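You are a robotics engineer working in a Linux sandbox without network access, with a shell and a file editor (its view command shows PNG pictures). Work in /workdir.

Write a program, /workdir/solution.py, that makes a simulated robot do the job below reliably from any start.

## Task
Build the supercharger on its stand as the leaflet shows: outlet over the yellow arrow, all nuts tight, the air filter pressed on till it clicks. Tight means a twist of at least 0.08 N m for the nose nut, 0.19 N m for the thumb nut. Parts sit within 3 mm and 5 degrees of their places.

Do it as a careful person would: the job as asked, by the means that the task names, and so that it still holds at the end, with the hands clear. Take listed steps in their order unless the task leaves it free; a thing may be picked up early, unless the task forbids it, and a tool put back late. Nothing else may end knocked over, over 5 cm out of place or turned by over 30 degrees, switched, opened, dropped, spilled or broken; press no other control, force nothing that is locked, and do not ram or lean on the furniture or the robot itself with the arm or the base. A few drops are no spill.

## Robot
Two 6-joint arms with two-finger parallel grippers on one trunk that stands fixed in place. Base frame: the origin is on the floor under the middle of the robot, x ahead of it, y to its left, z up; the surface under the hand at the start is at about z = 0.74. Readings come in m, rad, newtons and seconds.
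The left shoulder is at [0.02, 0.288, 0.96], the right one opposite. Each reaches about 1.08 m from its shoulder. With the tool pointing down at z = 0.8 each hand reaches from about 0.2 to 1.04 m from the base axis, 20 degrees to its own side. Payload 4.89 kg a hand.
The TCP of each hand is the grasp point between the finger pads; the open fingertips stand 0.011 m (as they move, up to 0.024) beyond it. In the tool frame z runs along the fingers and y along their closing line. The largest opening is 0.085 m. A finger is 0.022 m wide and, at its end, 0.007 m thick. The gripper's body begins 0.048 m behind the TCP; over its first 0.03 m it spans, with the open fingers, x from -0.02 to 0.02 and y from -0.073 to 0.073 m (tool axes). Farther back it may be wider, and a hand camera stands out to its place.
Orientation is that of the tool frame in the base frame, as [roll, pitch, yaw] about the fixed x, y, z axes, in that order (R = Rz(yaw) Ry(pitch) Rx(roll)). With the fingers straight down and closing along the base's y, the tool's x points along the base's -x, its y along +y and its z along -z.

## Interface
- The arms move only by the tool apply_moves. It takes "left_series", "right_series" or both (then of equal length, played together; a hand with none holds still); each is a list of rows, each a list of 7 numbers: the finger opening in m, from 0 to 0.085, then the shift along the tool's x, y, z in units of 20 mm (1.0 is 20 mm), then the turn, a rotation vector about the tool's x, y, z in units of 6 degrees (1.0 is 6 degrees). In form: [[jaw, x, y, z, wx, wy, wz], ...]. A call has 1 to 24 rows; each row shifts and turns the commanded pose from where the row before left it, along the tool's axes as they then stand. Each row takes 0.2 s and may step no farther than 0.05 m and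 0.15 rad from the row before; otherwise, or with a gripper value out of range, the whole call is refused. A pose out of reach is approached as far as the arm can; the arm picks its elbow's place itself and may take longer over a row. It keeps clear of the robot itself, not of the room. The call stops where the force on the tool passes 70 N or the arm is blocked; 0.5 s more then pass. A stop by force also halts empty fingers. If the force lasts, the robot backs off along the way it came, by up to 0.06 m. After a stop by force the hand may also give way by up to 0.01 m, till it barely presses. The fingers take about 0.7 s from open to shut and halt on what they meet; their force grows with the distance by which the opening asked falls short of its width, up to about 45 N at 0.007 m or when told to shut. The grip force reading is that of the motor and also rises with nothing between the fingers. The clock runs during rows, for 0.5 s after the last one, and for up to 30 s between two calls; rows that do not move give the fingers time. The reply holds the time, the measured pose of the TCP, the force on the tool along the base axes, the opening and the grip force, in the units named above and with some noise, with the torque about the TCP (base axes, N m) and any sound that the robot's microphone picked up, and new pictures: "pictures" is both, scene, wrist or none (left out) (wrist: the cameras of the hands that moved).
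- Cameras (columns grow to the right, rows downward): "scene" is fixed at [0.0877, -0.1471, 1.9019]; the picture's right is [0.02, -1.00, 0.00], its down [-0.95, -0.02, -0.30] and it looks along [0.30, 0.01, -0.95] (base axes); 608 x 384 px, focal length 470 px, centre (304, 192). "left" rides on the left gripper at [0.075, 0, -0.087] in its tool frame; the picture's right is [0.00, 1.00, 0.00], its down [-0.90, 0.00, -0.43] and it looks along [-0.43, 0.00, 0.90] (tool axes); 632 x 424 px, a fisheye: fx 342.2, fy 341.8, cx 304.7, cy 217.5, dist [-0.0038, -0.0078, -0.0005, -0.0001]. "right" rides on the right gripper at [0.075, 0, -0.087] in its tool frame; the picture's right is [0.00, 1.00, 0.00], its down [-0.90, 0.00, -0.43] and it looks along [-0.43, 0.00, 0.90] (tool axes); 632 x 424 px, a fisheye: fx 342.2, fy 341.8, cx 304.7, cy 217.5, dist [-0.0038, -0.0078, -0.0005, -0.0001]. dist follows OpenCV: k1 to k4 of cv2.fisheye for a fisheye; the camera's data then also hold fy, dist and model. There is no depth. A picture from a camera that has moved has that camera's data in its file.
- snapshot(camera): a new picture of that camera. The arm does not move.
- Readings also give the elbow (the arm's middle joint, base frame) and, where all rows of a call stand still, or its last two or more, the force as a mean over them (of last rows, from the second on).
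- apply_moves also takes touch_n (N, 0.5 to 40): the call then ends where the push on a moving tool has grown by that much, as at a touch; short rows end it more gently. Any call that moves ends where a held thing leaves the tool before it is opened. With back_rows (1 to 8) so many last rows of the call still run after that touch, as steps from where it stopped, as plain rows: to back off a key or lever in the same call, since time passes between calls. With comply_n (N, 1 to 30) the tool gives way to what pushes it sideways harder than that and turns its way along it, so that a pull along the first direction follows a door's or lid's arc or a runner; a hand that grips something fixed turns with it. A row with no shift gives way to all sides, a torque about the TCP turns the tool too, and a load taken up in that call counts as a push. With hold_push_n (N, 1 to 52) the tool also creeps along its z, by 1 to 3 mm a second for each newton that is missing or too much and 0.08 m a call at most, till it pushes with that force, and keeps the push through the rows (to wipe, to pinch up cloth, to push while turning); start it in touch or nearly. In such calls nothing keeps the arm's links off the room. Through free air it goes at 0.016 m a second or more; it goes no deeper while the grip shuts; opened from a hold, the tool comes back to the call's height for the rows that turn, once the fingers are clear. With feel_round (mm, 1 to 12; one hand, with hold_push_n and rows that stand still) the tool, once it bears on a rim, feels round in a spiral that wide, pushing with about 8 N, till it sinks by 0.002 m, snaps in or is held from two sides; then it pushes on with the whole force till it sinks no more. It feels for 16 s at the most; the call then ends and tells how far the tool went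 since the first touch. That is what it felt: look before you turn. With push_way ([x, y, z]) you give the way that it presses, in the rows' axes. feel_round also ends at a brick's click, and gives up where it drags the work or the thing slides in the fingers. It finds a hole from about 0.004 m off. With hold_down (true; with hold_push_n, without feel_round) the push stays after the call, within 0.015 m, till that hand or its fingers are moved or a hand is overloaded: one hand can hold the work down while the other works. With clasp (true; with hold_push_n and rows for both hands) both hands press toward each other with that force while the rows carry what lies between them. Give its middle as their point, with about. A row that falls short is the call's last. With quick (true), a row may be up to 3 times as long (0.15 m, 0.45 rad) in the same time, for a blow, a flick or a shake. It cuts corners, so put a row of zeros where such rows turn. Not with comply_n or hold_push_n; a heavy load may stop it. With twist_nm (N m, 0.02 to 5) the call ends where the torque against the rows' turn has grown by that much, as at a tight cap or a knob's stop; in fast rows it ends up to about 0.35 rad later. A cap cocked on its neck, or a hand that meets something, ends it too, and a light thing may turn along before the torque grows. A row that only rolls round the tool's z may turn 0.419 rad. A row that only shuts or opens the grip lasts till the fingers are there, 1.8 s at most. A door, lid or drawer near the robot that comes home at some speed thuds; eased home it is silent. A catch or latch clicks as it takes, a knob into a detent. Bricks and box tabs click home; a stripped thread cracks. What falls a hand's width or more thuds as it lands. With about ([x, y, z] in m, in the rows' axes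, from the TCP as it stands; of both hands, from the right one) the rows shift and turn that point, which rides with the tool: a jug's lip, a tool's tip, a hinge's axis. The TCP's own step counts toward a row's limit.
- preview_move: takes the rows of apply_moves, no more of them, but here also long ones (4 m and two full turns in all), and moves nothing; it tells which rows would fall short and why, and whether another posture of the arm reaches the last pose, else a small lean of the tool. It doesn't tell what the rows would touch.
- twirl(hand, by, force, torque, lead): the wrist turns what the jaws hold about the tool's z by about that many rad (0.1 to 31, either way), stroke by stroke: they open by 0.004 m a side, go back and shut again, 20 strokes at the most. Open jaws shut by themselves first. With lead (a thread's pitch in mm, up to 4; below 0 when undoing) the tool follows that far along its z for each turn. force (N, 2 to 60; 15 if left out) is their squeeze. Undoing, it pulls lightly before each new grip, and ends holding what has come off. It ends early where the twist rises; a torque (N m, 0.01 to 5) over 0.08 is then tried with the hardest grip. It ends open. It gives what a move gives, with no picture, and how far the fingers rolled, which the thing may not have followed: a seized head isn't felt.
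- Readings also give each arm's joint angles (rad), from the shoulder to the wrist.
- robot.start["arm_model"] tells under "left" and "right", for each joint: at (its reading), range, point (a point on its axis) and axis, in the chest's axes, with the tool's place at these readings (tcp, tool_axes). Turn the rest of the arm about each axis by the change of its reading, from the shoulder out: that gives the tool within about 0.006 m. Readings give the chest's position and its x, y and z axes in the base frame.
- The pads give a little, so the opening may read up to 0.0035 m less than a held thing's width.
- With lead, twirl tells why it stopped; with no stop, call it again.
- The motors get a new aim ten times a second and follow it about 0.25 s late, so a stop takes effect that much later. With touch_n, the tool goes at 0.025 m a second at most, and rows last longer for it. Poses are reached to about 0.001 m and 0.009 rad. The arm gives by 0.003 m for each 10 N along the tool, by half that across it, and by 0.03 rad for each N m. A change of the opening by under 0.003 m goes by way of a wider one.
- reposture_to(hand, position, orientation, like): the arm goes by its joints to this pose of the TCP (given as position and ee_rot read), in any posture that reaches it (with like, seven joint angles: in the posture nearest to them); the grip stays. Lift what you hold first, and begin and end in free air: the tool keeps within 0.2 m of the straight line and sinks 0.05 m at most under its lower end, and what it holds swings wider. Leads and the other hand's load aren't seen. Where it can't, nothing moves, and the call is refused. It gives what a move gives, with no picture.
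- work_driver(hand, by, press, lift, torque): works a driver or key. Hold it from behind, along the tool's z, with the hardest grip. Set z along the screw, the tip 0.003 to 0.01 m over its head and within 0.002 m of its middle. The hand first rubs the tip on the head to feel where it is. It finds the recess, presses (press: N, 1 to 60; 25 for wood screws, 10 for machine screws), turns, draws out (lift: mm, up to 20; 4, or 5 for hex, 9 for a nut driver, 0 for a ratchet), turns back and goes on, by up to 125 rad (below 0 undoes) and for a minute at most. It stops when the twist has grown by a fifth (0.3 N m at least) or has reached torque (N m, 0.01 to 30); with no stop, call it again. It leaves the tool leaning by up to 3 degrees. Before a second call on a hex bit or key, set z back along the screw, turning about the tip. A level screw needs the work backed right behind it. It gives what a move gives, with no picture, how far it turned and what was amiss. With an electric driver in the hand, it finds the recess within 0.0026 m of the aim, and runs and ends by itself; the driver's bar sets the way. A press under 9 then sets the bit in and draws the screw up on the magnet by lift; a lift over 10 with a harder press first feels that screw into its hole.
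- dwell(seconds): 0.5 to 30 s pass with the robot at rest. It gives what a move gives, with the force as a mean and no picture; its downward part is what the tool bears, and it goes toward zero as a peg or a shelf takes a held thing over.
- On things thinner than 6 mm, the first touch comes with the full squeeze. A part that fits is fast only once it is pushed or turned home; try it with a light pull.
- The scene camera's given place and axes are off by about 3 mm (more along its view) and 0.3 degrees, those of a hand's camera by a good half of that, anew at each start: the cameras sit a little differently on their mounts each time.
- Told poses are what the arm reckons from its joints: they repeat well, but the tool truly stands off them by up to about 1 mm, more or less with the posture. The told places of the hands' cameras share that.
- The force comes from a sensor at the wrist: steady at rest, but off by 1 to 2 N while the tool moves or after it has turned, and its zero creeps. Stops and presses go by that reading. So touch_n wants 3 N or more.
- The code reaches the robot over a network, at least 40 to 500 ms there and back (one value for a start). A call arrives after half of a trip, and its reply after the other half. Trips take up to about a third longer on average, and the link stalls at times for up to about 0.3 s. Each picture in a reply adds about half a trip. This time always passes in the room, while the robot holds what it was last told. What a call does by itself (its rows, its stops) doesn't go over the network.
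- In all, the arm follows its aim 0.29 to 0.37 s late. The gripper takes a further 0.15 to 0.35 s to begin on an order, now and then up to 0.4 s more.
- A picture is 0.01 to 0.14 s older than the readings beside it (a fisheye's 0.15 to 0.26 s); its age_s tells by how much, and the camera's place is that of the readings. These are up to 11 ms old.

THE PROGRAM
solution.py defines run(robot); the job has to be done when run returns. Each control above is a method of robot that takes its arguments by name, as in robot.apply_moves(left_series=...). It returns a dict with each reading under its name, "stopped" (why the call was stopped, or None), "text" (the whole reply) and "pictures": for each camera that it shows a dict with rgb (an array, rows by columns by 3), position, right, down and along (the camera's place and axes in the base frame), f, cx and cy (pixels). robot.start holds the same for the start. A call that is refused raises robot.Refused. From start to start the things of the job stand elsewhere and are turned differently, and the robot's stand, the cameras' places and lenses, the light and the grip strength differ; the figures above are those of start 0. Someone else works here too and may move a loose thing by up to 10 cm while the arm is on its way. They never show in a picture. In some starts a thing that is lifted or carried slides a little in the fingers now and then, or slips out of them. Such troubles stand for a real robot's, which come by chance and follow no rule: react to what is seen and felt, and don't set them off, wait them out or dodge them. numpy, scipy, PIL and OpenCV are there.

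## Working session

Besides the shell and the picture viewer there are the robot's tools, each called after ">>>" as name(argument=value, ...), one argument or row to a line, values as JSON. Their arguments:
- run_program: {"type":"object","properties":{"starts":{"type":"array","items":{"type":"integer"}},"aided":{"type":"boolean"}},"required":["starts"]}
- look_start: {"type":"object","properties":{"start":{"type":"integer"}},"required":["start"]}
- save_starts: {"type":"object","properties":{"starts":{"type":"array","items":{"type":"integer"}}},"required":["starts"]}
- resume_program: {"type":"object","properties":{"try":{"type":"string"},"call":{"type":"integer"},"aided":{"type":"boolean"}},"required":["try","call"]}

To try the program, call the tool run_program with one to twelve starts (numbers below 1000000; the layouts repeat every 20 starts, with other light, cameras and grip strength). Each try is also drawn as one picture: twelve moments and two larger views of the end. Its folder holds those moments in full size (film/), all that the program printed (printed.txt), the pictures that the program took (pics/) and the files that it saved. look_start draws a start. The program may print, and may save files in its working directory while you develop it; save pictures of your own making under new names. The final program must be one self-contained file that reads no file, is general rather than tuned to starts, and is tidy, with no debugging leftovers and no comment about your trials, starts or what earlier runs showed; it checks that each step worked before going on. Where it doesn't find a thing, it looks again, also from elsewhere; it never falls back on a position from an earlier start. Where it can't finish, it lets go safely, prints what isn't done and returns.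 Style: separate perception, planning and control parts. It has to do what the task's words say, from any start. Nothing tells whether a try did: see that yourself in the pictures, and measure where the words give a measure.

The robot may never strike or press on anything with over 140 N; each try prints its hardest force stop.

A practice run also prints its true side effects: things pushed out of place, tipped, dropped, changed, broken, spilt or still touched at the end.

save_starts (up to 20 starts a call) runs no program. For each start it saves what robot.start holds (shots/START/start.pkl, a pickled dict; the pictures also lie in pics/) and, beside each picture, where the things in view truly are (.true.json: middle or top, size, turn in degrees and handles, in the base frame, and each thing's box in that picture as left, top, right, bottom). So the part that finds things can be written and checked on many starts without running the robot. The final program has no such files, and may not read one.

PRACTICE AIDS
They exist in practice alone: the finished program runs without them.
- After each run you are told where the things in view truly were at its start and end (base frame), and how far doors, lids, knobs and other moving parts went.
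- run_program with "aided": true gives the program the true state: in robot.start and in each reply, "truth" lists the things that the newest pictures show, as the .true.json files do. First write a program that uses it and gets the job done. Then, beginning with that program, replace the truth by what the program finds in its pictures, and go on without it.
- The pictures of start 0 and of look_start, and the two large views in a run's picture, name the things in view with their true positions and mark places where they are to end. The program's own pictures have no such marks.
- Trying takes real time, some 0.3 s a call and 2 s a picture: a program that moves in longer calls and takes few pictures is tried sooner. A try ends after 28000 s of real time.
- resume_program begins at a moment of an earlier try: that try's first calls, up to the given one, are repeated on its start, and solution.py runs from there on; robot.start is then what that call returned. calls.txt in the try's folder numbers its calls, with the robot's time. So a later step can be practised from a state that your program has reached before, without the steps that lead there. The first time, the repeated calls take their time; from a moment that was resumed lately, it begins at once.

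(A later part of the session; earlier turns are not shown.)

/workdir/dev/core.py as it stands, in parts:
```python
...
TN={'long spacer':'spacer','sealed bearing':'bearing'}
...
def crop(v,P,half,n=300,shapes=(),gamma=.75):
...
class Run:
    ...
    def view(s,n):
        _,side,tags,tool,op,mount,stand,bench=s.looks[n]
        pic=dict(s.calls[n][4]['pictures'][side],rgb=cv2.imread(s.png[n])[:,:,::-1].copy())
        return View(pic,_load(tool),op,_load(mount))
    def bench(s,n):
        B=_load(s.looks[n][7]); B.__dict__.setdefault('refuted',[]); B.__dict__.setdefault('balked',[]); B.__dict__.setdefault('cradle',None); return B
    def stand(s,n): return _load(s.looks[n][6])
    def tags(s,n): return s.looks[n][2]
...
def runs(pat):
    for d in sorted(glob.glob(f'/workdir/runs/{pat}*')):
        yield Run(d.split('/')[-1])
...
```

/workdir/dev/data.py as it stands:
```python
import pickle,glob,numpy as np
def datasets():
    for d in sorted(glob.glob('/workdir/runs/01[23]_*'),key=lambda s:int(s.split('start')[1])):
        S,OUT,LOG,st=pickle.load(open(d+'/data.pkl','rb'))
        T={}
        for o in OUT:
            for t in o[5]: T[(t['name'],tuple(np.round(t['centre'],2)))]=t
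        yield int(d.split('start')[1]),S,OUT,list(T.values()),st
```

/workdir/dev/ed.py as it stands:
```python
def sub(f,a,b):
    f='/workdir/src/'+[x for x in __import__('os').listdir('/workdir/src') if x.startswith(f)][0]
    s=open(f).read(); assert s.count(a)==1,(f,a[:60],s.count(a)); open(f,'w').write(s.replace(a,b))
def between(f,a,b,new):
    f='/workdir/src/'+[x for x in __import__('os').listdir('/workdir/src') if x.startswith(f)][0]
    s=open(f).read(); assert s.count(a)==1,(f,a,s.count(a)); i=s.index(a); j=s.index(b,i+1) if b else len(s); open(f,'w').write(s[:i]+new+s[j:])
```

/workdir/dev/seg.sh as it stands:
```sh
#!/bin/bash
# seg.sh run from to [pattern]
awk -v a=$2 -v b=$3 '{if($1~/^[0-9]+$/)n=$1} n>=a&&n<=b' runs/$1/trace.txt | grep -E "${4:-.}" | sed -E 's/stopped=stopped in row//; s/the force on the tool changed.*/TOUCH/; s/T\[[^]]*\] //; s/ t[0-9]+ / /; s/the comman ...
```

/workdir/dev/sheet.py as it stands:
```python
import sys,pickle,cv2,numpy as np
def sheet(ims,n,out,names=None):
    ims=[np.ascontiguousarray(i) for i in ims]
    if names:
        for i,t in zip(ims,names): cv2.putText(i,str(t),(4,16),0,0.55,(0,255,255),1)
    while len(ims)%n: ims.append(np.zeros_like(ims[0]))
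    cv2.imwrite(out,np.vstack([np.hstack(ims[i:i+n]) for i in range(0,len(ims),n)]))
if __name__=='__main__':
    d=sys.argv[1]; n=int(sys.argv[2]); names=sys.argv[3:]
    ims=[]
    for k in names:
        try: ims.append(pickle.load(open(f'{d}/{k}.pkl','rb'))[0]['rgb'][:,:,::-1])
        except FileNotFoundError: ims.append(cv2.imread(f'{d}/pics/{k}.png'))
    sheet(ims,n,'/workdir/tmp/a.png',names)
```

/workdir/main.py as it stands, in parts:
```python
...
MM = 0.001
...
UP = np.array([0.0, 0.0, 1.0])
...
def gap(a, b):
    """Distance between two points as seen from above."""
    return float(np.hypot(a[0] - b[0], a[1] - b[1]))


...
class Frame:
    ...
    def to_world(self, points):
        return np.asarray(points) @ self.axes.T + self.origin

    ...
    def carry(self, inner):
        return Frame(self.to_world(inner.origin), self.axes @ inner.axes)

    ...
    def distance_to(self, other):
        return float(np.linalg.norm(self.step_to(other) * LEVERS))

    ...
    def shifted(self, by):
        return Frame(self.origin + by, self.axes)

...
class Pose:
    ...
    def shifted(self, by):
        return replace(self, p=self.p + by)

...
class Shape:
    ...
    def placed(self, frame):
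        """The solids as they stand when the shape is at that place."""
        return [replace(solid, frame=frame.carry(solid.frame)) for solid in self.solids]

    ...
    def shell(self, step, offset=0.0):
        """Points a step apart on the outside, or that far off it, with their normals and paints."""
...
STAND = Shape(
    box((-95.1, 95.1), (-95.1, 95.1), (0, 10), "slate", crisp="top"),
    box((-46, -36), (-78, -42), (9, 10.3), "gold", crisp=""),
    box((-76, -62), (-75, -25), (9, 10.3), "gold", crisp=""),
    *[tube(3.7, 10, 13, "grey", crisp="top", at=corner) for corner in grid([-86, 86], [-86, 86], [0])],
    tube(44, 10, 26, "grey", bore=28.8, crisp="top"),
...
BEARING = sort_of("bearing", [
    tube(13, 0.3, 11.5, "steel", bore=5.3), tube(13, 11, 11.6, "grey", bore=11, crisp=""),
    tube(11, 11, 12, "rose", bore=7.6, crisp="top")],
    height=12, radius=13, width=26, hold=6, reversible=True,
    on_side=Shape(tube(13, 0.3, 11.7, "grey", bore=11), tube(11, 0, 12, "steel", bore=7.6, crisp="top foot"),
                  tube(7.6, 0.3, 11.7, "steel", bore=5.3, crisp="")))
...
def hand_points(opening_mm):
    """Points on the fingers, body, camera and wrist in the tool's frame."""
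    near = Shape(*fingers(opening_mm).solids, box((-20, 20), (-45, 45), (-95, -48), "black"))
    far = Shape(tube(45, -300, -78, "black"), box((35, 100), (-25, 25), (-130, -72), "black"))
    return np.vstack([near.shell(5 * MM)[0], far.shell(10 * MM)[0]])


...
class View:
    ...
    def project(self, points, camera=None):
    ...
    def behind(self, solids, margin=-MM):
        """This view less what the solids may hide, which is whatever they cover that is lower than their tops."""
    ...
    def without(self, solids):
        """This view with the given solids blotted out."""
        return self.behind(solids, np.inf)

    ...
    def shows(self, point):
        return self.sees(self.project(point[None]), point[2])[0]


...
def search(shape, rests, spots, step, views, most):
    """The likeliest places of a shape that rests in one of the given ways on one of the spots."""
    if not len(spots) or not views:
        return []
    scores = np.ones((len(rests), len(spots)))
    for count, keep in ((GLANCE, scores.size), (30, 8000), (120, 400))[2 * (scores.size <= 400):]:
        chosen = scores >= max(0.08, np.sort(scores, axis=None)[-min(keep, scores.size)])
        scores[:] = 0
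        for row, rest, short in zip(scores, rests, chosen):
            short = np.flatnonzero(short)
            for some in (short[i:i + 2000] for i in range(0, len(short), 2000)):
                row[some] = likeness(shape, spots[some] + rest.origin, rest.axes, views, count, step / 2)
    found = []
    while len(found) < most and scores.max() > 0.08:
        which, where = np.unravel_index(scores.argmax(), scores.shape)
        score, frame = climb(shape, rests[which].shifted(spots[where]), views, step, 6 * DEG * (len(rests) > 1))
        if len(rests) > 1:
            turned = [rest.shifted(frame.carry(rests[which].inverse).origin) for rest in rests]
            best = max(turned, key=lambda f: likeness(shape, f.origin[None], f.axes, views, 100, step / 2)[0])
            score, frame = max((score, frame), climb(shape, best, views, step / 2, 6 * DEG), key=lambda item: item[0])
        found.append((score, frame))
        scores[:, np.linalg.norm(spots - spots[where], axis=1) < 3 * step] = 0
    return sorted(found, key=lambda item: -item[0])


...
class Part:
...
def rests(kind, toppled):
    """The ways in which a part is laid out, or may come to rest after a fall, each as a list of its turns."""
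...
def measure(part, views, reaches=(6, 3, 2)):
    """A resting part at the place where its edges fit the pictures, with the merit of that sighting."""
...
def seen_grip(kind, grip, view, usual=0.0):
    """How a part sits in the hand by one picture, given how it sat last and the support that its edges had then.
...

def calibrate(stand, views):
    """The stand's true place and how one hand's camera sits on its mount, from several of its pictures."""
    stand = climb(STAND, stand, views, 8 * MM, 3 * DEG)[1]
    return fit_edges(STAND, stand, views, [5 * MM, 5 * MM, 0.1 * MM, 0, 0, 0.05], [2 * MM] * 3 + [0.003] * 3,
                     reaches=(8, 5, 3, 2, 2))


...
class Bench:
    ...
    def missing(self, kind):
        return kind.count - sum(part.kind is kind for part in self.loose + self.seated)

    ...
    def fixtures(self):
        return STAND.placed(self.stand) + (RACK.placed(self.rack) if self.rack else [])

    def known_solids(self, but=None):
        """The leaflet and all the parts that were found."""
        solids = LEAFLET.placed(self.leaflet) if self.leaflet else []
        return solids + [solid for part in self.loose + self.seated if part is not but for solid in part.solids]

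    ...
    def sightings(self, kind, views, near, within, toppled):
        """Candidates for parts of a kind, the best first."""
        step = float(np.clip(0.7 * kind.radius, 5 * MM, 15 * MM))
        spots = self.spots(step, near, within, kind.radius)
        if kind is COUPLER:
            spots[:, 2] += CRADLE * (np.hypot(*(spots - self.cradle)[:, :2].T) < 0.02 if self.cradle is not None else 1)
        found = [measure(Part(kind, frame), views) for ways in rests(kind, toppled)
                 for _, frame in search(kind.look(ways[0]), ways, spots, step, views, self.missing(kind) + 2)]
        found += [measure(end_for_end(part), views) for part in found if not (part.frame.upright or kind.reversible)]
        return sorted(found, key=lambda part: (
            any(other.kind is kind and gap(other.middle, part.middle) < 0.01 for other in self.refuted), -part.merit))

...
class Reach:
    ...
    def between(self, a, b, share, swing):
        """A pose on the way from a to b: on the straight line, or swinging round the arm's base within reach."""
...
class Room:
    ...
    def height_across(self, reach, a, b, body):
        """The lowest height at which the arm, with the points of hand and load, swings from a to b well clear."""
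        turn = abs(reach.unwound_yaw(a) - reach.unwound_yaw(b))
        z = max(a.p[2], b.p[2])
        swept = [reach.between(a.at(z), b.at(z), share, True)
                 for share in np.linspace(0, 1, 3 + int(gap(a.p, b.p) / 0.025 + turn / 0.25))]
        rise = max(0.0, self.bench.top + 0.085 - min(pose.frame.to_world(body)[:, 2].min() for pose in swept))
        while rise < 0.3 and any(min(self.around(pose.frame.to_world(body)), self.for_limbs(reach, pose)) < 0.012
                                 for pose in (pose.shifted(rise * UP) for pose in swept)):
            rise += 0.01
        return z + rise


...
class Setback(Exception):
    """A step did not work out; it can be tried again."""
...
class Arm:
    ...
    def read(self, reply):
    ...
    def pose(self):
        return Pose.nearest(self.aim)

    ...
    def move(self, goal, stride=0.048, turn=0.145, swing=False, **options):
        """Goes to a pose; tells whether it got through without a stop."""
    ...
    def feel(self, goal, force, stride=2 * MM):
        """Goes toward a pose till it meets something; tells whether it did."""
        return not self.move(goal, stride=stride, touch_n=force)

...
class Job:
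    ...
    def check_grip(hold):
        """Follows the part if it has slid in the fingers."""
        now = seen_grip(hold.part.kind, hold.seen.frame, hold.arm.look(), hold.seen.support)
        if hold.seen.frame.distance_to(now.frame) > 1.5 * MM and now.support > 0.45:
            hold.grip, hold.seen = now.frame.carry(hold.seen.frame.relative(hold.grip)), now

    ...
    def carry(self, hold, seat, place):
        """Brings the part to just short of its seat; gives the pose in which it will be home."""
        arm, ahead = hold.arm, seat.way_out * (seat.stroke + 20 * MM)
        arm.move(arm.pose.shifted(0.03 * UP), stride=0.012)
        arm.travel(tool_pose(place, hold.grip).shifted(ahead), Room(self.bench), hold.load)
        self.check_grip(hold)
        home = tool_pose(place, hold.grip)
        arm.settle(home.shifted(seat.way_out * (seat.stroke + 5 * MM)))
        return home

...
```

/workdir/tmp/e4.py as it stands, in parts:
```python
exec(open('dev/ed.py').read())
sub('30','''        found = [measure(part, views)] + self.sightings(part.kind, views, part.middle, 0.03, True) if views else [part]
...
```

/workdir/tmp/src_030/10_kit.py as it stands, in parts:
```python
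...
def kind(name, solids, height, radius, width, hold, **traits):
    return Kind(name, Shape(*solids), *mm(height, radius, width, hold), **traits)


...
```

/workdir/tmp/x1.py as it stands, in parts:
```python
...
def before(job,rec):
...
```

```bash
cd /workdir && cat src/50_control.py
```

```text
# ======================================================================
# Control
# ======================================================================

class Setback(Exception):
    """A step did not work out; it can be tried again."""


class NoWay(Setback):
    """Neither arm has room or reach for a move."""


class Arm:
    """One arm with its hand and camera."""
    ROW_UNITS = np.repeat([20 * MM, 6 * DEG], 3)
    MOST_ROWS = 24

    def __init__(self, robot, side):
        self.robot, self.side = robot, side
        self.heard = set()         # sounds since the last part was picked
        self.reach = Reach(robot.start["arm_model"][side], np.array(robot.start["chest position"]))
        self.read(robot.start)
        self.aim = self.frame      # the commanded pose, from which the next rows count
        self.tool_in_camera = told_camera(robot.start["pictures"][side]).relative(self.frame)
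        self.mount = Frame()
        self.stand = None          # the stand's place as this arm reckons it
        self.jaws = WIDEST         # the commanded opening
        self.spread = WIDEST       # the opening with which it last went for a part
        self.carried = None        # width of what it should be carrying

    def read(self, reply):
        self.reply = reply
        self.frame = Frame(np.array(reply[f"{self.side}_position"]),
                           Rotation.from_euler("xyz", reply[f"{self.side}_ee_rot"]).as_matrix())
        self.opening = reply[f"{self.side}_opening"]
        self.force = np.array(reply[f"{self.side}_ft_force"])
        self.torque = np.array(reply[f"{self.side}_ft_torque"])
        self.heard |= {sound for sound in ("snap", "click", "crack") if sound in str(reply.get("heard"))}

    @property
    def pose(self):
        return Pose.nearest(self.aim)

    @property
    def stopped(self):
        return self.reply.get("stopped") or ""

    @property
    def clicked(self):
        return bool(self.heard & {"snap", "click"})

    @property
    def empty(self):
        return self.opening < self.jaws + 2.5 * MM

    def look(self):
        picture = self.robot.snapshot(camera=self.side)["pictures"][self.side]
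        return View(picture, told_camera(picture).carry(self.tool_in_camera), self.opening, self.mount)

    def steps(self, poses):
        frames = [self.aim] + [pose.frame for pose in poses]
        return np.array([a.step_to(b) for a, b in zip(frames, frames[1:])])

    def steps_along(self, pose_at, stride, turn):
        """The fewest equal steps along a path that keep within a stride and a turn."""
        number = 1
        while True:
            steps = self.steps([pose_at((i + 1) / number) for i in range(number)])
            excess = (np.linalg.norm(steps.reshape(-1, 2, 3), axis=2) / [stride, turn]).max()
            if excess <= 1 or number > 200:
                return steps
            number = max(number + 1, int(number * excess))

    def series(self, steps):
        return {f"{self.side}_series": [[self.jaws, *(step / self.ROW_UNITS).tolist()] for step in steps]}

    def follow_aim(self, steps):
        """Works out where a call has left the commanded pose: at its end, or as far along as the tool got."""
        passed = []
        for step in steps:
            share = self.aim.step_to(self.frame) @ (step * LEVERS ** 2) / (step @ (step * LEVERS ** 2) + 1e-12)
            passed.append(self.aim.stepped(step * np.clip(share, 0, 1)))
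            self.aim = self.aim.stepped(step)
        if self.stopped:
            self.aim = min(passed, key=self.frame.distance_to)
        if self.frame.distance_to(self.aim) > 5 * MM:
            self.aim = self.frame

    def play(self, steps, **options):
        try:
            self.read(self.robot.apply_moves(**self.series(steps), pictures="none", **options))
        except self.robot.Refused as refusal:
            raise Setback(f"the robot refused a move: {refusal}") from refusal
        self.follow_aim(steps)

    def move(self, goal, stride=0.048, turn=0.145, swing=False, **options):
        """Goes to a pose; tells whether it got through without a stop."""
        for _ in range(12):
            start = self.pose
            steps = self.steps_along(lambda share: self.reach.between(start, goal, share, swing), stride, turn)
            self.play(steps[:self.MOST_ROWS], **options)
            if self.carried and not self.holds(self.carried):
                self.carried = None
                raise Setback("it slipped in the fingers")
            if self.stopped or len(steps) <= self.MOST_ROWS:
                break
        return not self.stopped

    def go(self, goal, **options):
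        """A move through free air, where the measured pose helps to keep track of the commanded one."""
        for _ in range(2):
            if not self.move(goal, **options):
                break
            self.aim = self.aim.stepped(self.aim.step_to(self.frame) * np.repeat([0.5, 0.2], 3))
            if np.linalg.norm(self.frame.origin - goal.p) < 5 * MM:
                return
        raise Setback(f"the {self.side} hand did not get through")

    def settle(self, goal):
        for _ in range(2):
            if np.linalg.norm(self.frame.origin - goal.p) > 0.5 * MM:
                self.go(goal)

    def feel(self, goal, force, stride=2 * MM):
        """Goes toward a pose till it meets something; tells whether it did."""
        return not self.move(goal, stride=stride, touch_n=force)

    def give_way(self, along):
        """The commanded pose, moved aside by what pushes the tool across a direction."""
        push = self.force - (self.force @ along) * along
        return self.pose.shifted(unit(push) * np.clip((np.linalg.norm(push) - 2) * 0.25 * MM, 0, 1.5 * MM))

    def feel_round(self, way):
        """Searches for the hole with what the hand holds, pressing that way."""
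        self.play(np.zeros((2, 6)), hold_push_n=10, feel_round=5, push_way=(way @ self.aim.axes).tolist())
        self.aim = Frame(self.frame.origin, self.aim.axes)

    def travel(self, goal, room, load=None):
        """Goes up, across and down to a pose, clear of all that is known; load is points in the tool's frame."""
        body = hand_points(round(self.jaws / MM))
        z = room.height_across(self.reach, self.pose, goal, body if load is None else np.vstack([body, load]))
        if z > self.pose.p[2] + 3 * MM:
            self.move(self.pose.at(z), swing=True)
        brisk = dict(stride=0.08, turn=0.3, quick=True) if load is None else {}
        if z > goal.p[2] + 3 * MM:
            self.move(goal.at(z), swing=True, **brisk)
            self.go(goal)
        else:
            self.go(goal, swing=True, **brisk)

    def can_reach(self, poses):
        """Asks the robot whether the arm gets through these poses."""
        path = [self.reach.between(a, b, share, True)
                for a, b in zip([self.pose] + poses, poses) for share in (1 / 3, 2 / 3, 1)]
        try:
            return "fall short" not in self.robot.preview_move(**self.series(self.steps(path)))["text"]
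        except self.robot.Refused:
            return False

    def set_jaws(self, opening):
        self.jaws, self.carried = float(np.clip(opening, 0, WIDEST)), None
        self.play(np.zeros((1, 6)))

    def shut_on(self, width):
        """Grips hard; tells whether something of that width is between the pads."""
        self.set_jaws(width - 10 * MM)
        self.carried = width if self.holds(width) else None
        return bool(self.carried)

    def let_go(self):
        """Opens the fingers as wide as they came in, and draws them back."""
        self.set_jaws(max(self.jaws, self.spread, 0 if self.empty else self.opening + 8 * MM))
        self.move(self.pose.shifted(-self.aim.axes[:, 2] * 0.03), stride=0.02)

    def holds(self, width):
        return abs(self.opening - width) < 3 * MM


class Crank:
    """A hand round a nut, which it turns about its upright axis within the arc that it has room for."""

    def __init__(self, arm, axis, width, arc, lowest):
        self.arm, self.axis, self.width, self.lowest = arm, axis, width, lowest
        self.back, self.on = arc
        self.swung = 0.0

    def swing(self, angle, pace=0.4, sink=0.0):
        """Swings about the axis, by so much a row, while sinking; tells how far it got."""
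        arm, start = self.arm, self.arm.pose
        steps = arm.steps_along(lambda share: start.swung(share * angle, self.axis).shifted(-share * sink * UP),
                                0.04, pace)
        arm.play(steps[:arm.MOST_ROWS], quick=True)
        angle = arm.reach.unwound_yaw(arm.pose) - arm.reach.unwound_yaw(start)
        self.swung += angle
        return angle

    def release(self):
        self.arm.set_jaws(self.width + 8 * MM)

    def turn(self, angle, hard=False):
        """Turns the nut on, stroke by stroke, with the hardest grip or with a light one that slips once it is down."""
        for _ in range(50):
            self.arm.set_jaws(0 if hard else self.width - 3 * MM)
            stroke = self.swung - self.on
            sink = np.clip(self.arm.pose.p[2] - self.lowest, 0, stroke / (2 * np.pi) * PITCH)
            angle += self.swing(-stroke, 0.15 if hard else 0.4, sink)
            self.release()
            self.swing((self.back if angle > 0 else min(self.back, self.on + 3)) - self.swung)
            if angle <= 0:
                return

    @property
    def twist(self):
        """The torque on the tool about the axis; it grows as the nut resists."""
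        return self.arm.torque[2] + np.cross(self.arm.frame.origin - self.axis, self.arm.force)[2]

    def tighten(self, target):
        """Turns the nut on in small steps with the hardest grip, up to that twist; gives the most that it took."""
        self.release()
        slack = most = self.twist
        self.arm.set_jaws(0)
        for _ in range(30):
            self.swing(-0.03)
            most = max(most, self.twist)
            if most - slack > target:
                break
        self.release()
        return most - max(slack, self.twist)
```

```bash
cd /workdir && W=200 dev/seg.sh 035_start83 186 199; echo; W=200 dev/seg.sh 035_start95 398 412
```

```text
186 move<feel<slide_on l n11 p[ 539.2 -100.3 879.9] F[ 0.1 -0.2 -2. ] o9.9
187 move<feel<slide_on l n1 p[ 539.5 -100.3 878.3] F[0.3 0.6 1.2] o9.9
188 move<feel<slide_on l n5 p[ 539.9 -100.5 878.3] F[ 0.3 -0.9 0.6] o9.9 4 (left hand): TOUCH
189 feel_round<slide_on<so l n2 p[ 537.2 -104. 871.3] F[-0.9 -0.4 0.7] o9.9 2 (left hand): it sank and bears again, or is held from two sides; 
190 move<feel<slide_on l n2 p[ 538.3 -102.7 870.9] F[1.4 3.4 3.6] o9.9
 slid rotor short -1.0 end 0.0
191 set_jaws<let_go<transfer l n1 p[ 538.3 -102.6 871. ] F[ 0.3 0.7 -0.7] o22.1
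192 move<let_go<transfer l n2 p[ 537.5 -103.7 898.9] F[ 0.4 0.3 -0.8] o22.1
193 look<height_on_seat<confirm
 seating rotor 0.78 +0.8
== done 3 call 193 real 340 rotor truth-seat [ 0.3 0.3 -0. ] tilt 0
194 move<travel<look_at l n4 p[535.1 -57.5 899.4] F[ 0.8 -0.4 0.3] o68.8 3 (left hand): the force on the tool passed its limit at 70 N (the readings are from after the stop); 
195 move<go<travel l n5 p[535.7 -49.3 900.1] F[ 0.8 -0.1 -0.1] o81.3 3 (left hand): the force on the tool passed its limit at 71 N (the readings are from after the stop); 
 PRINT spacer: the left hand did not get through
196 set_jaws<let_go<recover l n1 p[535.3 -49. 898.7] F[ 0.5 -0.1 0. ] o85.1 stops so far=2, the hardest at 71 N
197 move<let_go<recover l n2 p[534.9 -47.3 929. ] F[ 0.1 0.4 -0.4] o85.1 stops so far=2, the hardest at 71 N
198 move<travel<look_at l n3 p[463.1 126. 930.5] F[1.6 0.7 0.3] o85.1 stops so far=2, the hardest at 71 N
199 move<go<travel l n1 p[463.2 126. 888.1] F[1.1 0.1 0. ] o85.1 stops so far=2, the hardest at 71 N

398 move<travel<carry l n3 p[560.8 220.4 935.8] F[ 0.4 0.3 -0.5] o25.2
399 move<go<travel l n7 p[591.3 -49.3 936.1] F[ 2. 0.5 -3. ] o25.2
400 look<check_grip<carry
 seen_grip bearing at [ 0.4 0.2 29.8] d [ 0.1 0. -0.2] rot -0.2 sup 0.82 true-seen [0. 1.2 0.2] tilt 0
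401 move<go<settle l n1 p[590.1 -50.4 921.1] F[ 2.1 0.5 -2.3] o25.2
402 move<feel<slide_on l n11 p[589.8 -50.5 900.1] F[-0.4 0.8 -0.1] o25.2
403 move<feel<slide_on l n7 p[589.6 -50.7 869.4] F[ 0.2 -0.3 -0.2] o25.2
404 move<feel<slide_on l n3 p[590.2 -50.7 864.3] F[ 1. -0.1 0.3] o25.2
 slid bearing short 7.1 end 7.4
405 set_jaws<let_go<transfer l n1 p[590.2 -50.7 864.3] F[ 0. -0.1 0.3] o38.3
406 move<let_go<transfer l n2 p[590.1 -50.5 894.3] F[ 0.2 0.1 -0.8] o38.3
407 look<height_on_seat<confirm
 seating bearing 0.75 -0.4
== done 9 call 407 real 661 bearing truth-seat [ 0.2 0.2 -0. ] tilt 0
408 move<travel<look_at l n3 p[582. -8.9 894. ] F[ 1.3 -0.3 -1.1] o69.9 3 (left hand): the force on the tool passed its limit at 70 N (the readings are from after the stop); 
409 move<go<travel l n5 p[577.7 0.4 890.1] F[ 1.6 1.5 -0.1] o86.1 3 (left hand): the force on the tool passed its limit at 104 N (the readings are from after the stop); 
 PRINT seal ring: the left hand did not get through
410 set_jaws<let_go<recover l n1 p[575.8 -2.4 889.7] F[ 1.1 -0.4 -1.4] o85.3 stops so far=2, the hardest at 104 N
411 move<let_go<recover l n2 p[575.4 -1. 919.9] F[ 1. 0.2 -1.6] o85.3 stops so far=2, the hardest at 104 N
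412 move<travel<look_at l n2 p[521.6 92.5 920.7] F[ 1.2 0.2 -1.8] o85.3 stops so far=2, the hardest at 104 N
```

```bash
cd /workdir && W=150 dev/seg.sh 035_start83 240 284; sed -n 60,140p dev/core.py
```

```text
240 look<pick<transfer
 check spacer True 0.91 moved 0.6 [0.4 0.1 0.5]
241 move<go<settle l n1 p[772.8 229.3 834.4] F[-1.1 0.3 -0.7] o25.6 stops so far=2, the hardest at 71 N
242 move<go<settle l n1 p[773.1 228. 834.6] F[-1.1 0. -0.8] o25.6 stops so far=2, the hardest at 71 N
243 move<feel<pick l n6 p[773.2 227.9 806.3] F[-0.2 0.5 0.1] o25.6 stops so far=2, the hardest at 71 N
244 move<go<settle l n1 p[773.2 228. 806.5] F[-0.1 0.5 0.4] o25.6 stops so far=2, the hardest at 71 N
245 move<go<settle l n1 p[773.2 227.9 805.4] F[-0.2 0. 0.3] o25.6 stops so far=2, the hardest at 71 N
246 set_jaws<shut_on<pick l n1 p[773.5 228.7 805.4] F[0.1 0.4 0.4] o14.1 stops so far=2, the hardest at 71 N
247 look<pick<transfer
 seen_grip spacer at [-0.4 -0.4 65.2] d [0. 0. 0.] rot 0.3 sup 1.00 true-seen [ 0.9 0. -0.5] tilt 1
248 move<carry<fit l n3 p[773.4 228.7 835.6] F[ 0.4 0.9 -0.1] o14.1 stops so far=2, the hardest at 71 N
249 move<travel<carry l n3 p[773.8 229. 968.8] F[ 0.1 0.3 -0.1] o14.1 stops so far=2, the hardest at 71 N
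250 move<go<travel l n8 p[539. -29.5 969.4] F[ 0.5 0.4 -0.2] o14.1 stops so far=2, the hardest at 71 N
251 look<check_grip<carry
 seen_grip spacer at [-4.7 -0.5 76.1] d [-4.3 -0.2 10.9] rot 5.9 sup 0.99 true-seen [ 8.2 1.4 -11.1] tilt 1
252 move<go<settle l n1 p[529.9 -23.3 964.7] F[0.8 0.4 0.2] o14.1 stops so far=2, the hardest at 71 N
253 move<go<settle l n1 p[529. -22.7 963.9] F[ 1.2 -0.4 -0.5] o14.1 stops so far=2, the hardest at 71 N
254 move<feel<slide_on l n11 p[528.5 -22.8 947.4] F[-0.4 0.3 1.4] o14.1 11 (left hand): TOUCH
255 move<feel<slide_on l n3 p[528.4 -22.8 947.4] F[0. 0. 0.6] o14.1 3 (left hand): TOUCH
256 feel_round<slide_on<so l n2 p[526.8 -27.6 943.6] F[-0.8 2.4 7.8] o12.8 the left tool went since the first touch=[-0.0018, -0.0048, -0.0035] stops 
257 move<feel<slide_on l n20 p[526.8 -27.7 942.4] F[ 0.1 -0.7 0.4] o12.8 3 (left hand): TOUCH
258 move<feel<slide_on l n20 p[526. -29.3 906.5] F[ 0.4 -0.1 0. ] o12.8 10 (left hand): TOUCH
259 move<feel<slide_on l n13 p[525.9 -29.2 906.5] F[-0.5 -0.3 0.6] o12.8 3 (left hand): TOUCH
260 feel_round<slide_on<so l n2 p[521.6 -26.6 826.6] F[-0.4 0. -0.2] o12.8 the left tool went since the first touch=[-0.004, 0.0026, -0.0799] stops so
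 slid spacer short -14.6 end 0.0
261 set_jaws<let_go<transfer l n1 p[521.6 -26.6 826.6] F[-0.7 -0.5 0. ] o25.9 stops so far=2, the hardest at 71 N
262 move<let_go<transfer l n2 p[519.4 -25. 856. ] F[-0.5 -0.2 0. ] o25.9 stops so far=2, the hardest at 71 N
263 look<height_on_seat<confirm
 seating spacer 0.42 -3.7
264 move<travel<look_at l n1 p[518.5 -25. 902.6] F[-0.2 0. 0.1] o85.1 stops so far=2, the hardest at 71 N
265 move<travel<look_at l n6 p[532.9 -50.8 903.2] F[-3.6 0. -1. ] o85.1 stops so far=2, the hardest at 71 N
266 move<go<travel l n1 p[532.6 -50.9 873.4] F[-3.4 0. -0.9] o85.1 stops so far=2, the hardest at 71 N
267 look<look_at<height_on_seat
 seating spacer 0.25 -2.3
268 move<travel<look_at l n1 p[532.7 -50.3 903.1] F[-3.3 -0.2 -0.8] o85.1 stops so far=2, the hardest at 71 N
269 move<travel<look_at l n12 p[552.9 -12.1 903.4] F[ 3. -0.1 0.9] o85.1 stops so far=2, the hardest at 71 N
270 move<go<travel l n1 p[553.2 -12.3 873.6] F[1.9 0.2 1.4] o85.1 stops so far=2, the hardest at 71 N
271 look<look_at<height_on_seat
 seating spacer 0.18 -1.1
 seating spacer 0.18 -1.4
 seating spacer 0.18 +2.1
 seating spacer 0.21 -2.4
 seating spacer 0.26 -0.3
 seating spacer 0.19 -0.0
 seating spacer 0.23 -1.2
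 seating spacer 0.15 -0.6
 seating spacer 0.24 +0.1
 seating spacer 0.22 -0.2
 seating spacer 0.21 +0.0
 seating spacer 0.21 -0.7
 seating spacer 0.20 +0.1
 seating spacer 0.22 +0.6
 seating spacer 0.26 +1.0
 seating spacer 0.20 +0.9
 seating spacer 0.26 -1.4
 seating spacer 0.29 +1.3
 seating spacer 0.32 -0.3
 seating spacer 0.33 +0.8
 seating spacer 0.30 -0.1
 seating spacer 0.38 -0.3
 seating spacer 0.36 +0.1
 seating spacer 0.42 +0.3
 seating spacer 0.28 +0.1
 seating spacer 0.24 -0.5
272 move<travel<look_at l n3 p[552.5 -12. 979.7] F[2.5 0.2 0.5] o85.1 stops so far=2, the hardest at 71 N
273 move<go<travel l n2 p[635.5 65.6 980.4] F[2.6 0.4 1.6] o85.1 stops so far=2, the hardest at 71 N
274 look<look_at<look_round
275 move<go<travel l n7 p[446.9 31. 979.7] F[0. 0.2 0.2] o85.1 stops so far=2, the hardest at 71 N
276 look<look_at<look_round
277 move<travel<look_at l n5 p[499.6 11.5 979.7] F[1.7 0.3 1.1] o85.1 stops so far=2, the hardest at 71 N
278 move<go<travel l n3 p[500.1 11.4 876.8] F[1.9 0.4 1.4] o85.1 stops so far=2, the hardest at 71 N
279 look<look_at<look_round
280 move<travel<look_at l n2 p[499.8 11.9 936.9] F[1.6 0.6 0.7] o85.1 stops so far=2, the hardest at 71 N
281 move<go<travel l n7 p[426.7 -65.1 936.5] F[-1.8 0.4 -0.7] o85.1 stops so far=2, the hardest at 71 N
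282 look<look_at<look_round
## looked spacer missing 0 ['[675.2 -5.3 767.5] z1 m0.81', '[491.8 92.4 767.5] z1 m0.84', '[500.3 -33.5 757. ] z0 m0.49'] call 282
 PRINT spacer: it fell off
283 set_jaws<let_go<recover l n1 p[426.7 -65.1 936.5] F[-2.1 0.4 -0.4] o85.1 stops so far=2, the hardest at 71 N
284 move<let_go<recover l n2 p[426.5 -65.2 967. ] F[-2. -0.3 -0.1] o85.1 stops so far=2, the hardest at 71 N
def benches(want=()):
    C=pickle.load(open('/workdir/tmp/fix.pkl','rb'))
    for n,S,OUT,T,st in datasets():
        if want and n not in want: continue
        V=cviews(n,OUT); vs=[V[i] for i in (0,1,2,6,7,8)]
        B=Bench(Frame(S)); B.outline=C[n][0]; B.leaflet=Frame(*C[n][1]); B.rack=Frame(*C[n][2]); B.loose.append(Part(ROTOR,B.rack.carry(ROTOR_IN_RACK)))
        yield n,B,vs,[true_frame(t) for t in T]
_w=open('/workdir/dev/wrap.py').read(); _KN=KN; exec(_w[_w.index('def _load'):_w.index('def _truth_of')])
class Run:
    def __init__(s,d):
        s.d=sorted(glob.glob(f'/workdir/runs/{d}*'))[0]; s.name=s.d.split('/')[-1]; s.log,looks=pickle.load(open(s.d+'/log.pkl','rb'))
        s.looks={l[0]:l for l in looks if l[1]!='grip'}; s.grips={l[0]:(KN[l[2]],_load(l[3]),_load(l[4])) for l in looks if l[1]=='grip'}; s.calls={l[0]:l for l in s.log}
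        pngs=sorted((f for f in glob.glob(s.d+'/pics/*.png') if '/000_' not in f and 'scene' not in f),key=lambda f:int(f.split('/')[-1].split('_')[0]))
        snaps=[l[0] for l in s.log if l[1]=='snapshot' and l[3]['camera']!='scene']; s.png=dict(zip(snaps[::-1],pngs[::-1]))
    def view(s,n):
        _,side,tags,tool,op,mount,stand,bench=s.looks[n]
        pic=dict(s.calls[n][4]['pictures'][side],rgb=cv2.imread(s.png[n])[:,:,::-1].copy())
        return View(pic,_load(tool),op,_load(mount))
    def bench(s,n):
        B=_load(s.looks[n][7]); B.__dict__.setdefault('refuted',[]); B.__dict__.setdefault('balked',[]); B.__dict__.setdefault('cradle',None); return B
    def stand(s,n): return _load(s.looks[n][6])
    def tags(s,n): return s.looks[n][2]
    def truth(s,n,kind,near):
        c=[true_frame(t) for t in s.calls[n][4].get('truth',[]) if TN.get(t['name'],t['name'])==kind.name]
        return min((f for k,f in c),key=lambda f:np.linalg.norm(f.origin-near),default=None)
def runs(pat):
    for d in sorted(glob.glob(f'/workdir/runs/{pat}*')):
        yield Run(d.split('/')[-1])
def survey_data(R):
    n,j=pickle.load(open(R.d+'/ck00.pkl','rb')); j=_load(j)
    T=[true_frame(t) for t in pickle.load(open(R.d+'/start.pkl','rb'))['truth'] if t['name'] in TN or t['name'] in KN]
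    V=[R.view(m).remounted(j.arms[R.looks[m][1]].mount) for m in sorted(R.looks) if m<=n]
    return j,T,V
def reaches_of(R):
    s0=pickle.load(open(R.d+'/start.pkl','rb')); return {s:Reach(s0['arm_model'][s],np.array(s0['chest position'])) for s in ('right','left')}
```

```bash
cd /workdir && cat > tmp/sg5.py <<'E'
import glob,re,numpy as np
rows=[]
for f in sorted(glob.glob('runs/0[23][0-9]_*/trace.txt')):
    run=f.split('/')[1]
    if int(run[:3])<28: continue
    L=open(f).read().split('\n'); usual=None
    for i,l in enumerate(L):
        m=re.match(r'\s+seen_grip (.*?) at \[(.*?)\] d \[(.*?)\] rot (\S+) sup (\S+)(?: true-seen \[(.*?)\] tilt (\S+))?',l)
        if not m: continue
        if 'check_grip' not in L[i-1]: usual=float(m[5]); continue
        d=np.array(m[3].split(),float); e=np.array(m[6].split(),float) if m[6] else None
        rows.append((run,L[i-1].split()[0],m[1],d,float(m[4]),usual,float(m[5]),e,m[7]))
print(len(rows))
for r in rows:
    if np.linalg.norm(r[3])>2.5 or abs(r[4])>2 or (r[7] is not None and np.linalg.norm(r[7])>4 and np.linalg.norm(r[7])<40 and r[2] not in('volute','thumb nut')): print(*r)
E
python3 tmp/sg5.py
```

```text
511
028_start19 246 spacer [ 0.2 -0.7  3.8] 0.1 0.85 0.89 [0.7 0.2 0.1] 0
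028_start4 452 volute [-2.6  0.1 -0.2] -3.0 0.77 0.78 [ 11.1 -10.8   1.5] 3
028_start8 540 volute [-11.   -0.   -0.4] -13.0 0.73 0.8 [  0.6 -15.8  -0.1] 13
032_start42 464 volute [-6.4 -0.3  0.8] -5.2 0.71 0.53 [  5.  -14.2   0.1] 6
032_start51 511 thumb nut [-0.5 -0.1  3.1] -0.8 0.69 0.77 [-61.3 -20.4 160.4] 0
032_start53 453 thumb nut [-0.1  0.1  2.5] -0.1 0.7 0.82 [ 0.2 -0.6 -0.1] 0
032_start55 270 spacer [ 3.6 -0.3 -3.5] 1.4 0.8 0.9 [ 0.5 -0.9 -0.3] 0
033_start41 341 spacer [-1.   0.   2.6] 1.6 1.0 1.0 [ 2.8 -1.7 -2.8] 0
033_start43 85 spacer [ 0.2 -0.6 -4. ] -0.3 0.55 0.75 [-2.1  0.   4.5] 0
033_start43 647 thumb nut [-2.9 -0.1  2.5] -0.1 0.36 0.79 [ 107.6 -302.1  139.5] 180
033_start44 83 stator [ 0.7 -0.2  5. ] 0.7 0.7 0.83 [0.7 0.5 1.1] 1
033_start50 262 spacer [-0.8  0.3  2.5] 1.6 1.0 1.0 [ 3.  -0.1 -3.1] 0
035_start83 84 spacer [ 0.4 -0.3 -5.9] -0.3 0.52 0.9 [-3.7 -1.9  5.4] 1
035_start83 251 spacer [-4.3 -0.2 10.9] 5.9 1.0 0.99 [  8.2   1.4 -11.1] 1
035_start89 296 bearing [-1.3  0.   2.6] -3.6 0.83 0.75 [ 2.5  0.5 -2.2] 1
035_start95 279 spacer [ 0.3 -0.3  0.1] -0.0 0.84 0.7 [ 4.8  0.3 -2.6] 0
035_start95 436 seal ring [ 0.   0.7 -2. ] -0.0 0.19 0.37 [ 0.2 -1.3 -4.5] 167
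```

```bash
cd /workdir && cat > tmp/sg6.py <<'E'
exec(open('dev/core.py').read())
ims=[]
for run,a,b in (('035_start83',247,251),('033_start41',None,341),('035_start83',None,84),('032_start55',None,270)):
    R=Run(run)
    a=a or max(n for n in R.grips if n<b)
    row=[]
    for n,which in ((a,2),(b,1),(b,2)):
        v=R.view(n); k=R.grips[n][0]; f=v.tool.carry(R.grips[n][which])
        P=v.tool.carry(R.grips[a][2]).to_world(UP*.03)
        row.append(crop(v,P,.035,300,[(k.shape,f)]))
    v=R.view(b); row.append(crop(v,P,.035,300))
    ims.append(np.hstack(row))
cv2.imwrite('tmp/a.png',np.vstack(ims))
E
rm -f tmp/a.png; python3 tmp/sg6.py
```

```text
(no output)
```

View /workdir/tmp/a.png

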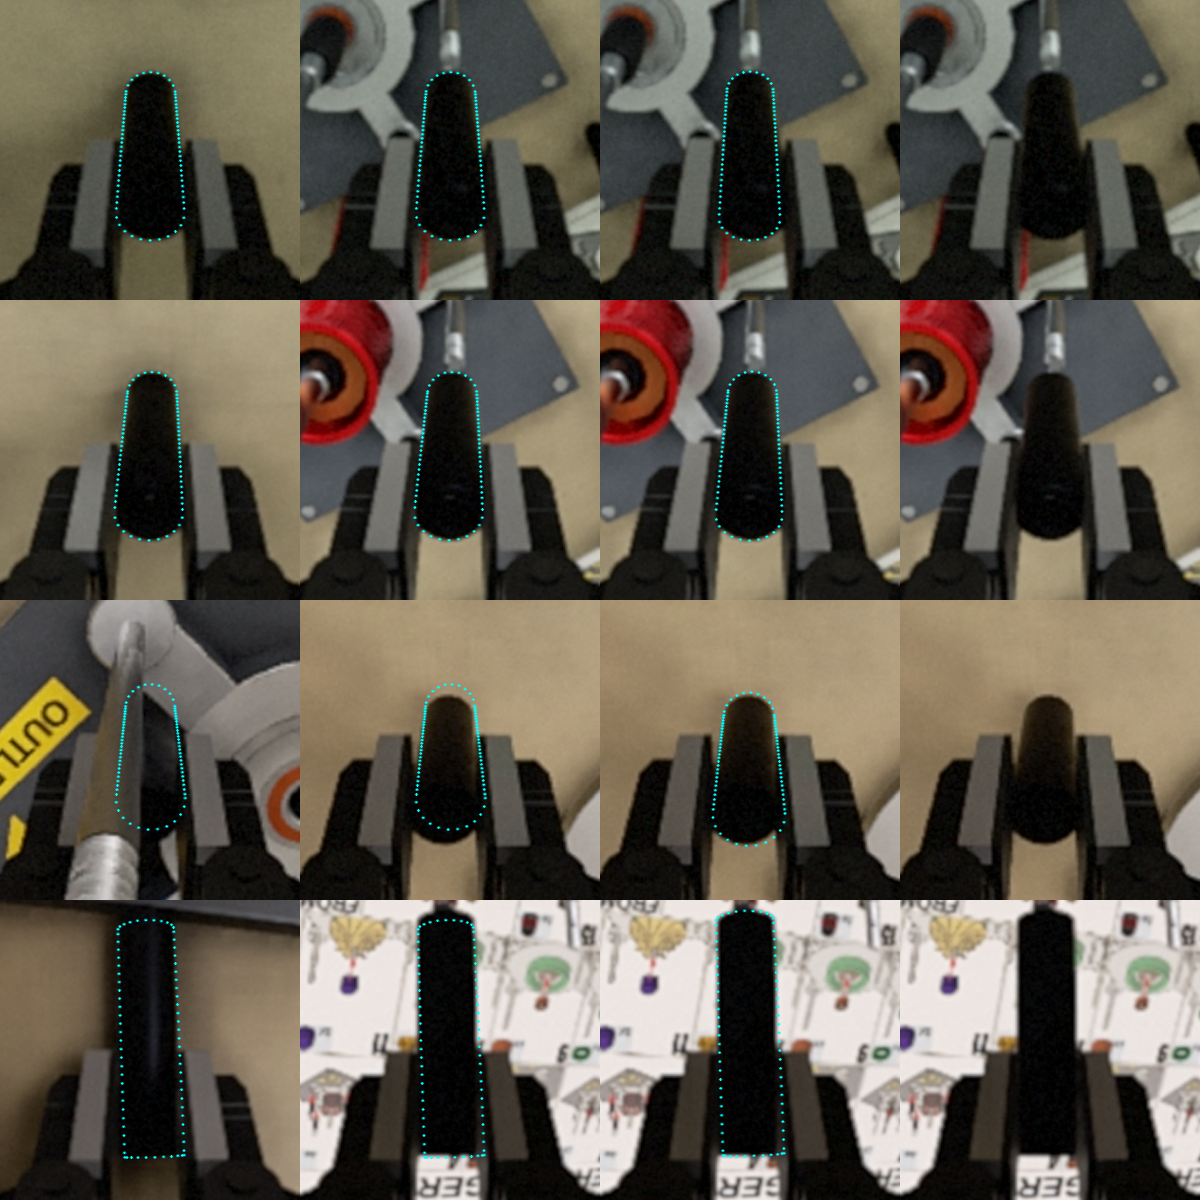

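```bash
cd /workdir && cat > tmp/sg7.py <<'E'
exec(open('dev/core.py').read())
for pat in ('025','028','032','033','035'):
  for R in runs(pat):
    for n,(k,g0,g1) in R.grips.items():
        if n not in R.looks or 'check_grip' not in R.tags(n) or g0.distance_to(g1)<1.5*MM: continue
        v=R.view(n); pts=k.shape.shell(5*MM)[0]
        a,b=(v.project(v.tool.carry(g).to_world(pts)) for g in (g0,g1))
        d=np.linalg.norm(a-b,axis=1)
        m=[v.tool.carry(g).to_world(UP*k.height/2) for g in (g0,g1)]
        T=[np.array(t['centre']) for t in R.calls[n][4].get('truth',[]) if TN.get(t['name'],t['name'])==k.name]
        t=min(T,key=lambda t:np.linalg.norm(t-m[0])) if T else np.zeros(3)
        print(R.name,n,k.name,'dist %.1f px max %.1f mean %.1f'%(g0.distance_to(g1)*1e3,d.max(),d.mean()),'err old %.1f new %.1f'%tuple(np.linalg.norm(t-x)*1e3 for x in m))
E
python3 tmp/sg7.py 2>&1 | tail -50
```

```text
025_start13 248 back plate dist 3.8 px max 6.8 mean 5.1 err old 4.2 new 1.0
025_start35 81 spacer dist 6.4 px max 17.4 mean 13.6 err old 19.5 new 20.9
025_start36 159 spacer dist 2.7 px max 1.5 mean 0.6 err old 1.3 new 4.0
025_start9 448 volute dist 18.4 px max 36.2 mean 17.7 err old 15.3 new 15.5
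028_start19 246 spacer dist 3.9 px max 6.8 mean 5.1 err old 4.1 new 0.7
028_start4 452 volute dist 3.7 px max 8.7 mean 3.8 err old 14.9 new 15.6
028_start5 178 spacer dist 2.5 px max 4.7 mean 3.5 err old 4.6 new 3.9
028_start8 540 volute dist 15.8 px max 30.1 mean 14.1 err old 16.0 new 15.8
032_start42 326 seal ring dist 1.8 px max 3.5 mean 2.9 err old 3.0 new 3.6
032_start42 464 volute dist 7.9 px max 14.4 mean 8.5 err old 14.6 new 15.0
032_start46 154 spacer dist 2.0 px max 0.8 mean 0.4 err old 4.5 new 2.5
032_start51 511 thumb nut dist 3.3 px max 4.7 mean 4.0 err old 176.0 new 172.9
032_start53 453 thumb nut dist 2.5 px max 3.9 mean 3.4 err old 2.4 new 0.6
032_start55 270 spacer dist 5.2 px max 5.1 mean 3.1 err old 5.1 new 1.1
033_start40 156 spacer dist 2.3 px max 3.1 mean 1.6 err old 0.9 new 2.9
033_start41 341 spacer dist 3.1 px max 1.7 mean 0.6 err old 2.0 new 4.3
033_start43 85 spacer dist 4.1 px max 5.9 mean 4.4 err old 1.8 new 4.9
033_start43 580 thumb nut dist 2.4 px max 4.0 mean 3.5 err old 350.6 new 351.7
033_start43 647 thumb nut dist 3.8 px max 4.2 mean 3.3 err old 350.0 new 349.8
033_start43 760 thumb nut dist 1.7 px max 2.4 mean 1.9 err old 1.9 new 1.8
033_start44 83 stator dist 5.1 px max 9.1 mean 6.9 err old 6.2 new 1.4
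033_start50 262 spacer dist 3.0 px max 1.8 mean 0.8 err old 1.5 new 4.3
035_start83 84 spacer dist 6.0 px max 8.9 mean 6.5 err old 3.9 new 6.8
035_start83 251 spacer dist 12.8 px max 5.5 mean 2.1 err old 1.6 new 13.8
035_start89 75 seal ring dist 1.9 px max 5.3 mean 4.8 err old 1.9 new 0.6
035_start89 296 bearing dist 4.3 px max 2.2 mean 1.0 err old 1.1 new 3.4
035_start95 436 seal ring dist 2.1 px max 4.0 mean 3.3 err old 6.5 new 4.7
```

```bash
cd /workdir && python3 - <<'E'
exec(open('dev/ed.py').read())
sub('30','''def calibrate(stand, views):''','''def has_slid(kind, before, after, view):
    """Whether two grips differ plainly; a shift along the line of sight may be no more than a change of gloss."""
    points = kind.shape.shell(5 * MM)[0]
    then, now = (view.project(view.tool.carry(grip).to_world(points)) for grip in (before, after))
    return before.distance_to(after) > 1.5 * MM and np.linalg.norm(now - then, axis=1).mean() > 2.5


def calibrate(stand, views):''')
sub('60','''        now = seen_grip(hold.part.kind, hold.seen.frame, hold.arm.look(), hold.seen.support)
        if hold.seen.frame.distance_to(now.frame) > 1.5 * MM and now.support > 0.45:
''','''        kind, view = hold.part.kind, hold.arm.look()
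        now = seen_grip(kind, hold.seen.frame, view, hold.seen.support)
        if now.support > 0.45 and has_slid(kind, hold.seen.frame, now.frame, view):
''')
sub('60','''        arm.move(arm.pose.shifted(0.03 * UP), stride=0.012)
''','''        if arm.feel(arm.pose.shifted(0.03 * UP), 30, 5 * MM):
            raise Setback("it does not come free")
''')
sub('50','''            if self.stopped or len(steps) <= self.MOST_ROWS:
''','''            if "passed its limit" in self.stopped:
                raise Setback(f"the {self.side} hand struck something")
            if self.stopped or len(steps) <= self.MOST_ROWS:
''')
sub('50','''        body = hand_points(round(self.jaws / MM))
        z = room.height_across(self.reach, self.pose, goal, body if load is None else np.vstack([body, load]))
''','''        openings = {round(opening / MM) for opening in (self.opening, (self.opening + self.jaws) / 2, self.jaws)}
        body = [hand_points(opening) for opening in openings] + ([] if load is None else [load])
        z = room.height_across(self.reach, self.pose, goal, np.vstack(body))
''')
sub('40','''int(gap(a.p, b.p) / 0.025 + turn / 0.25))]''','''int(gap(a.p, b.p) / 0.02 + turn / 0.2))]''')
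between('30','''        found = [measure(Part(kind, frame), views) for ways in rests(kind, toppled)''','''        found += [measure(end_for_end''','''        found = []
        for ways in rests(kind, toppled):
            look = kind.look(ways[0])
            lookalikes = self.fixtures[1:] if look is kind.on_side else []
            clear = [view.without(lookalikes) for view in views]
            found += [measure(Part(kind, frame), clear)
                      for _, frame in search(look, ways, spots, step, clear, self.missing(kind) + 2)]
''')
E
cat src/*.py > main.py; python3 -m pyflakes main.py; awk 'length>120' main.py
cat > tmp/k7.py <<'E'
exec(open('dev/core.py').read())
for R in runs('035'):
    ns=sorted(R.looks); groups=[]; cur=[]
    tr=[l for l in open(R.d+'/trace.txt') if l.startswith('## toppled bearing')][0]
    import re; P=np.array(re.search(r'\(\[(.*?)\]',tr)[1].split(','),float)
    ends=[int(l.split()[-1]) for l in open(R.d+'/trace.txt') if l.startswith('## looked bearing')]
    for e in ends:
        cur=[]
        for n in ns[::-1]:
            if n>e: continue
            t=R.tags(n)
            if 'inspect' in t: continue
            if 'look_for' in t: cur.append(n)
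            else: break
            if len(cur)>=8: break
        B=R.bench(cur[0]); B.loose=[p for p in B.loose if p.kind is not BEARING]
        V=[R.view(n) for n in cur]
        V=[v.without(B.known_solids()).behind(B.fixtures) for v in V]
        t=time.time(); S=B.sightings(BEARING,[v.without(STAND.placed(B.stand)[1:]) for v in V],B.stand.origin,B.RANGE,True)
        print(R.name,cur,sum(v.shows(P) for v in V),' '.join('%s%s %.2f'%('*' if gap(p.middle,P)<.012 else '',(p.middle*1e3).round()[:2].astype(int).tolist(),p.merit)+('u' if p.frame.upright else 's') for p in S),'%.0fs'%(time.time()-t))
E
python3 tmp/k7.py
```

```text
035_start83 [409, 407, 405, 400, 398, 396, 393, 391] 6 [774, -299] 0.13s [455, -125] 0.10s [283, -590] 0.06s [609, 225] 0.03u [454, -168] 0.03u [455, -126] 0.02u 2s
035_start83 [432, 430, 428, 423, 421, 419, 416, 414] 5 *[571, -335] 0.28s [889, 124] 0.12s [449, -129] 0.08s *[565, -335] 0.04u [605, 227] 0.02u [637, 133] 0.01u 2s
035_start83 [491, 489, 487, 482, 480, 478, 475, 473] 6 *[570, -333] 0.32s [889, 126] 0.15s [280, -513] 0.11s *[566, -337] 0.03u [611, 229] 0.02u [632, 50] 0.01u 2s
035_start89 [241, 239] 1 *[488, 221] 0.51s [773, 70] 0.15s [286, -138] 0.12s [287, -145] 0.06u [634, 148] 0.01u [635, 183] 0.00u 1s
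035_start89 [269, 267, 265, 260, 258, 256, 253, 251] 6 *[489, 220] 0.47s [449, -105] 0.24s [742, 64] 0.08s *[486, 221] 0.03u [606, 278] 0.02u [605, 144] 0.01u 2s
035_start95 [318, 316] 1 *[566, 155] 0.64s [993, -483] 0.31s [338, -149] 0.25s [685, 146] 0.01u [504, 15] 0.01u [685, 182] 0.00u 1s
035_start95 [349, 347] 2 [501, -101] 0.46s *[566, 156] 0.46s [914, 178] 0.42s [662, 127] 0.02u [685, 277] 0.02u [685, 217] 0.00u 1s
035_start99 [286, 284] 2 [761, -35] 0.30s [587, 2] 0.24s [902, 320] 0.08u [583, -324] 0.07s [580, -204] 0.04u [581, -332] 0.01u 1s
python3.13: No module named pyflakes
```

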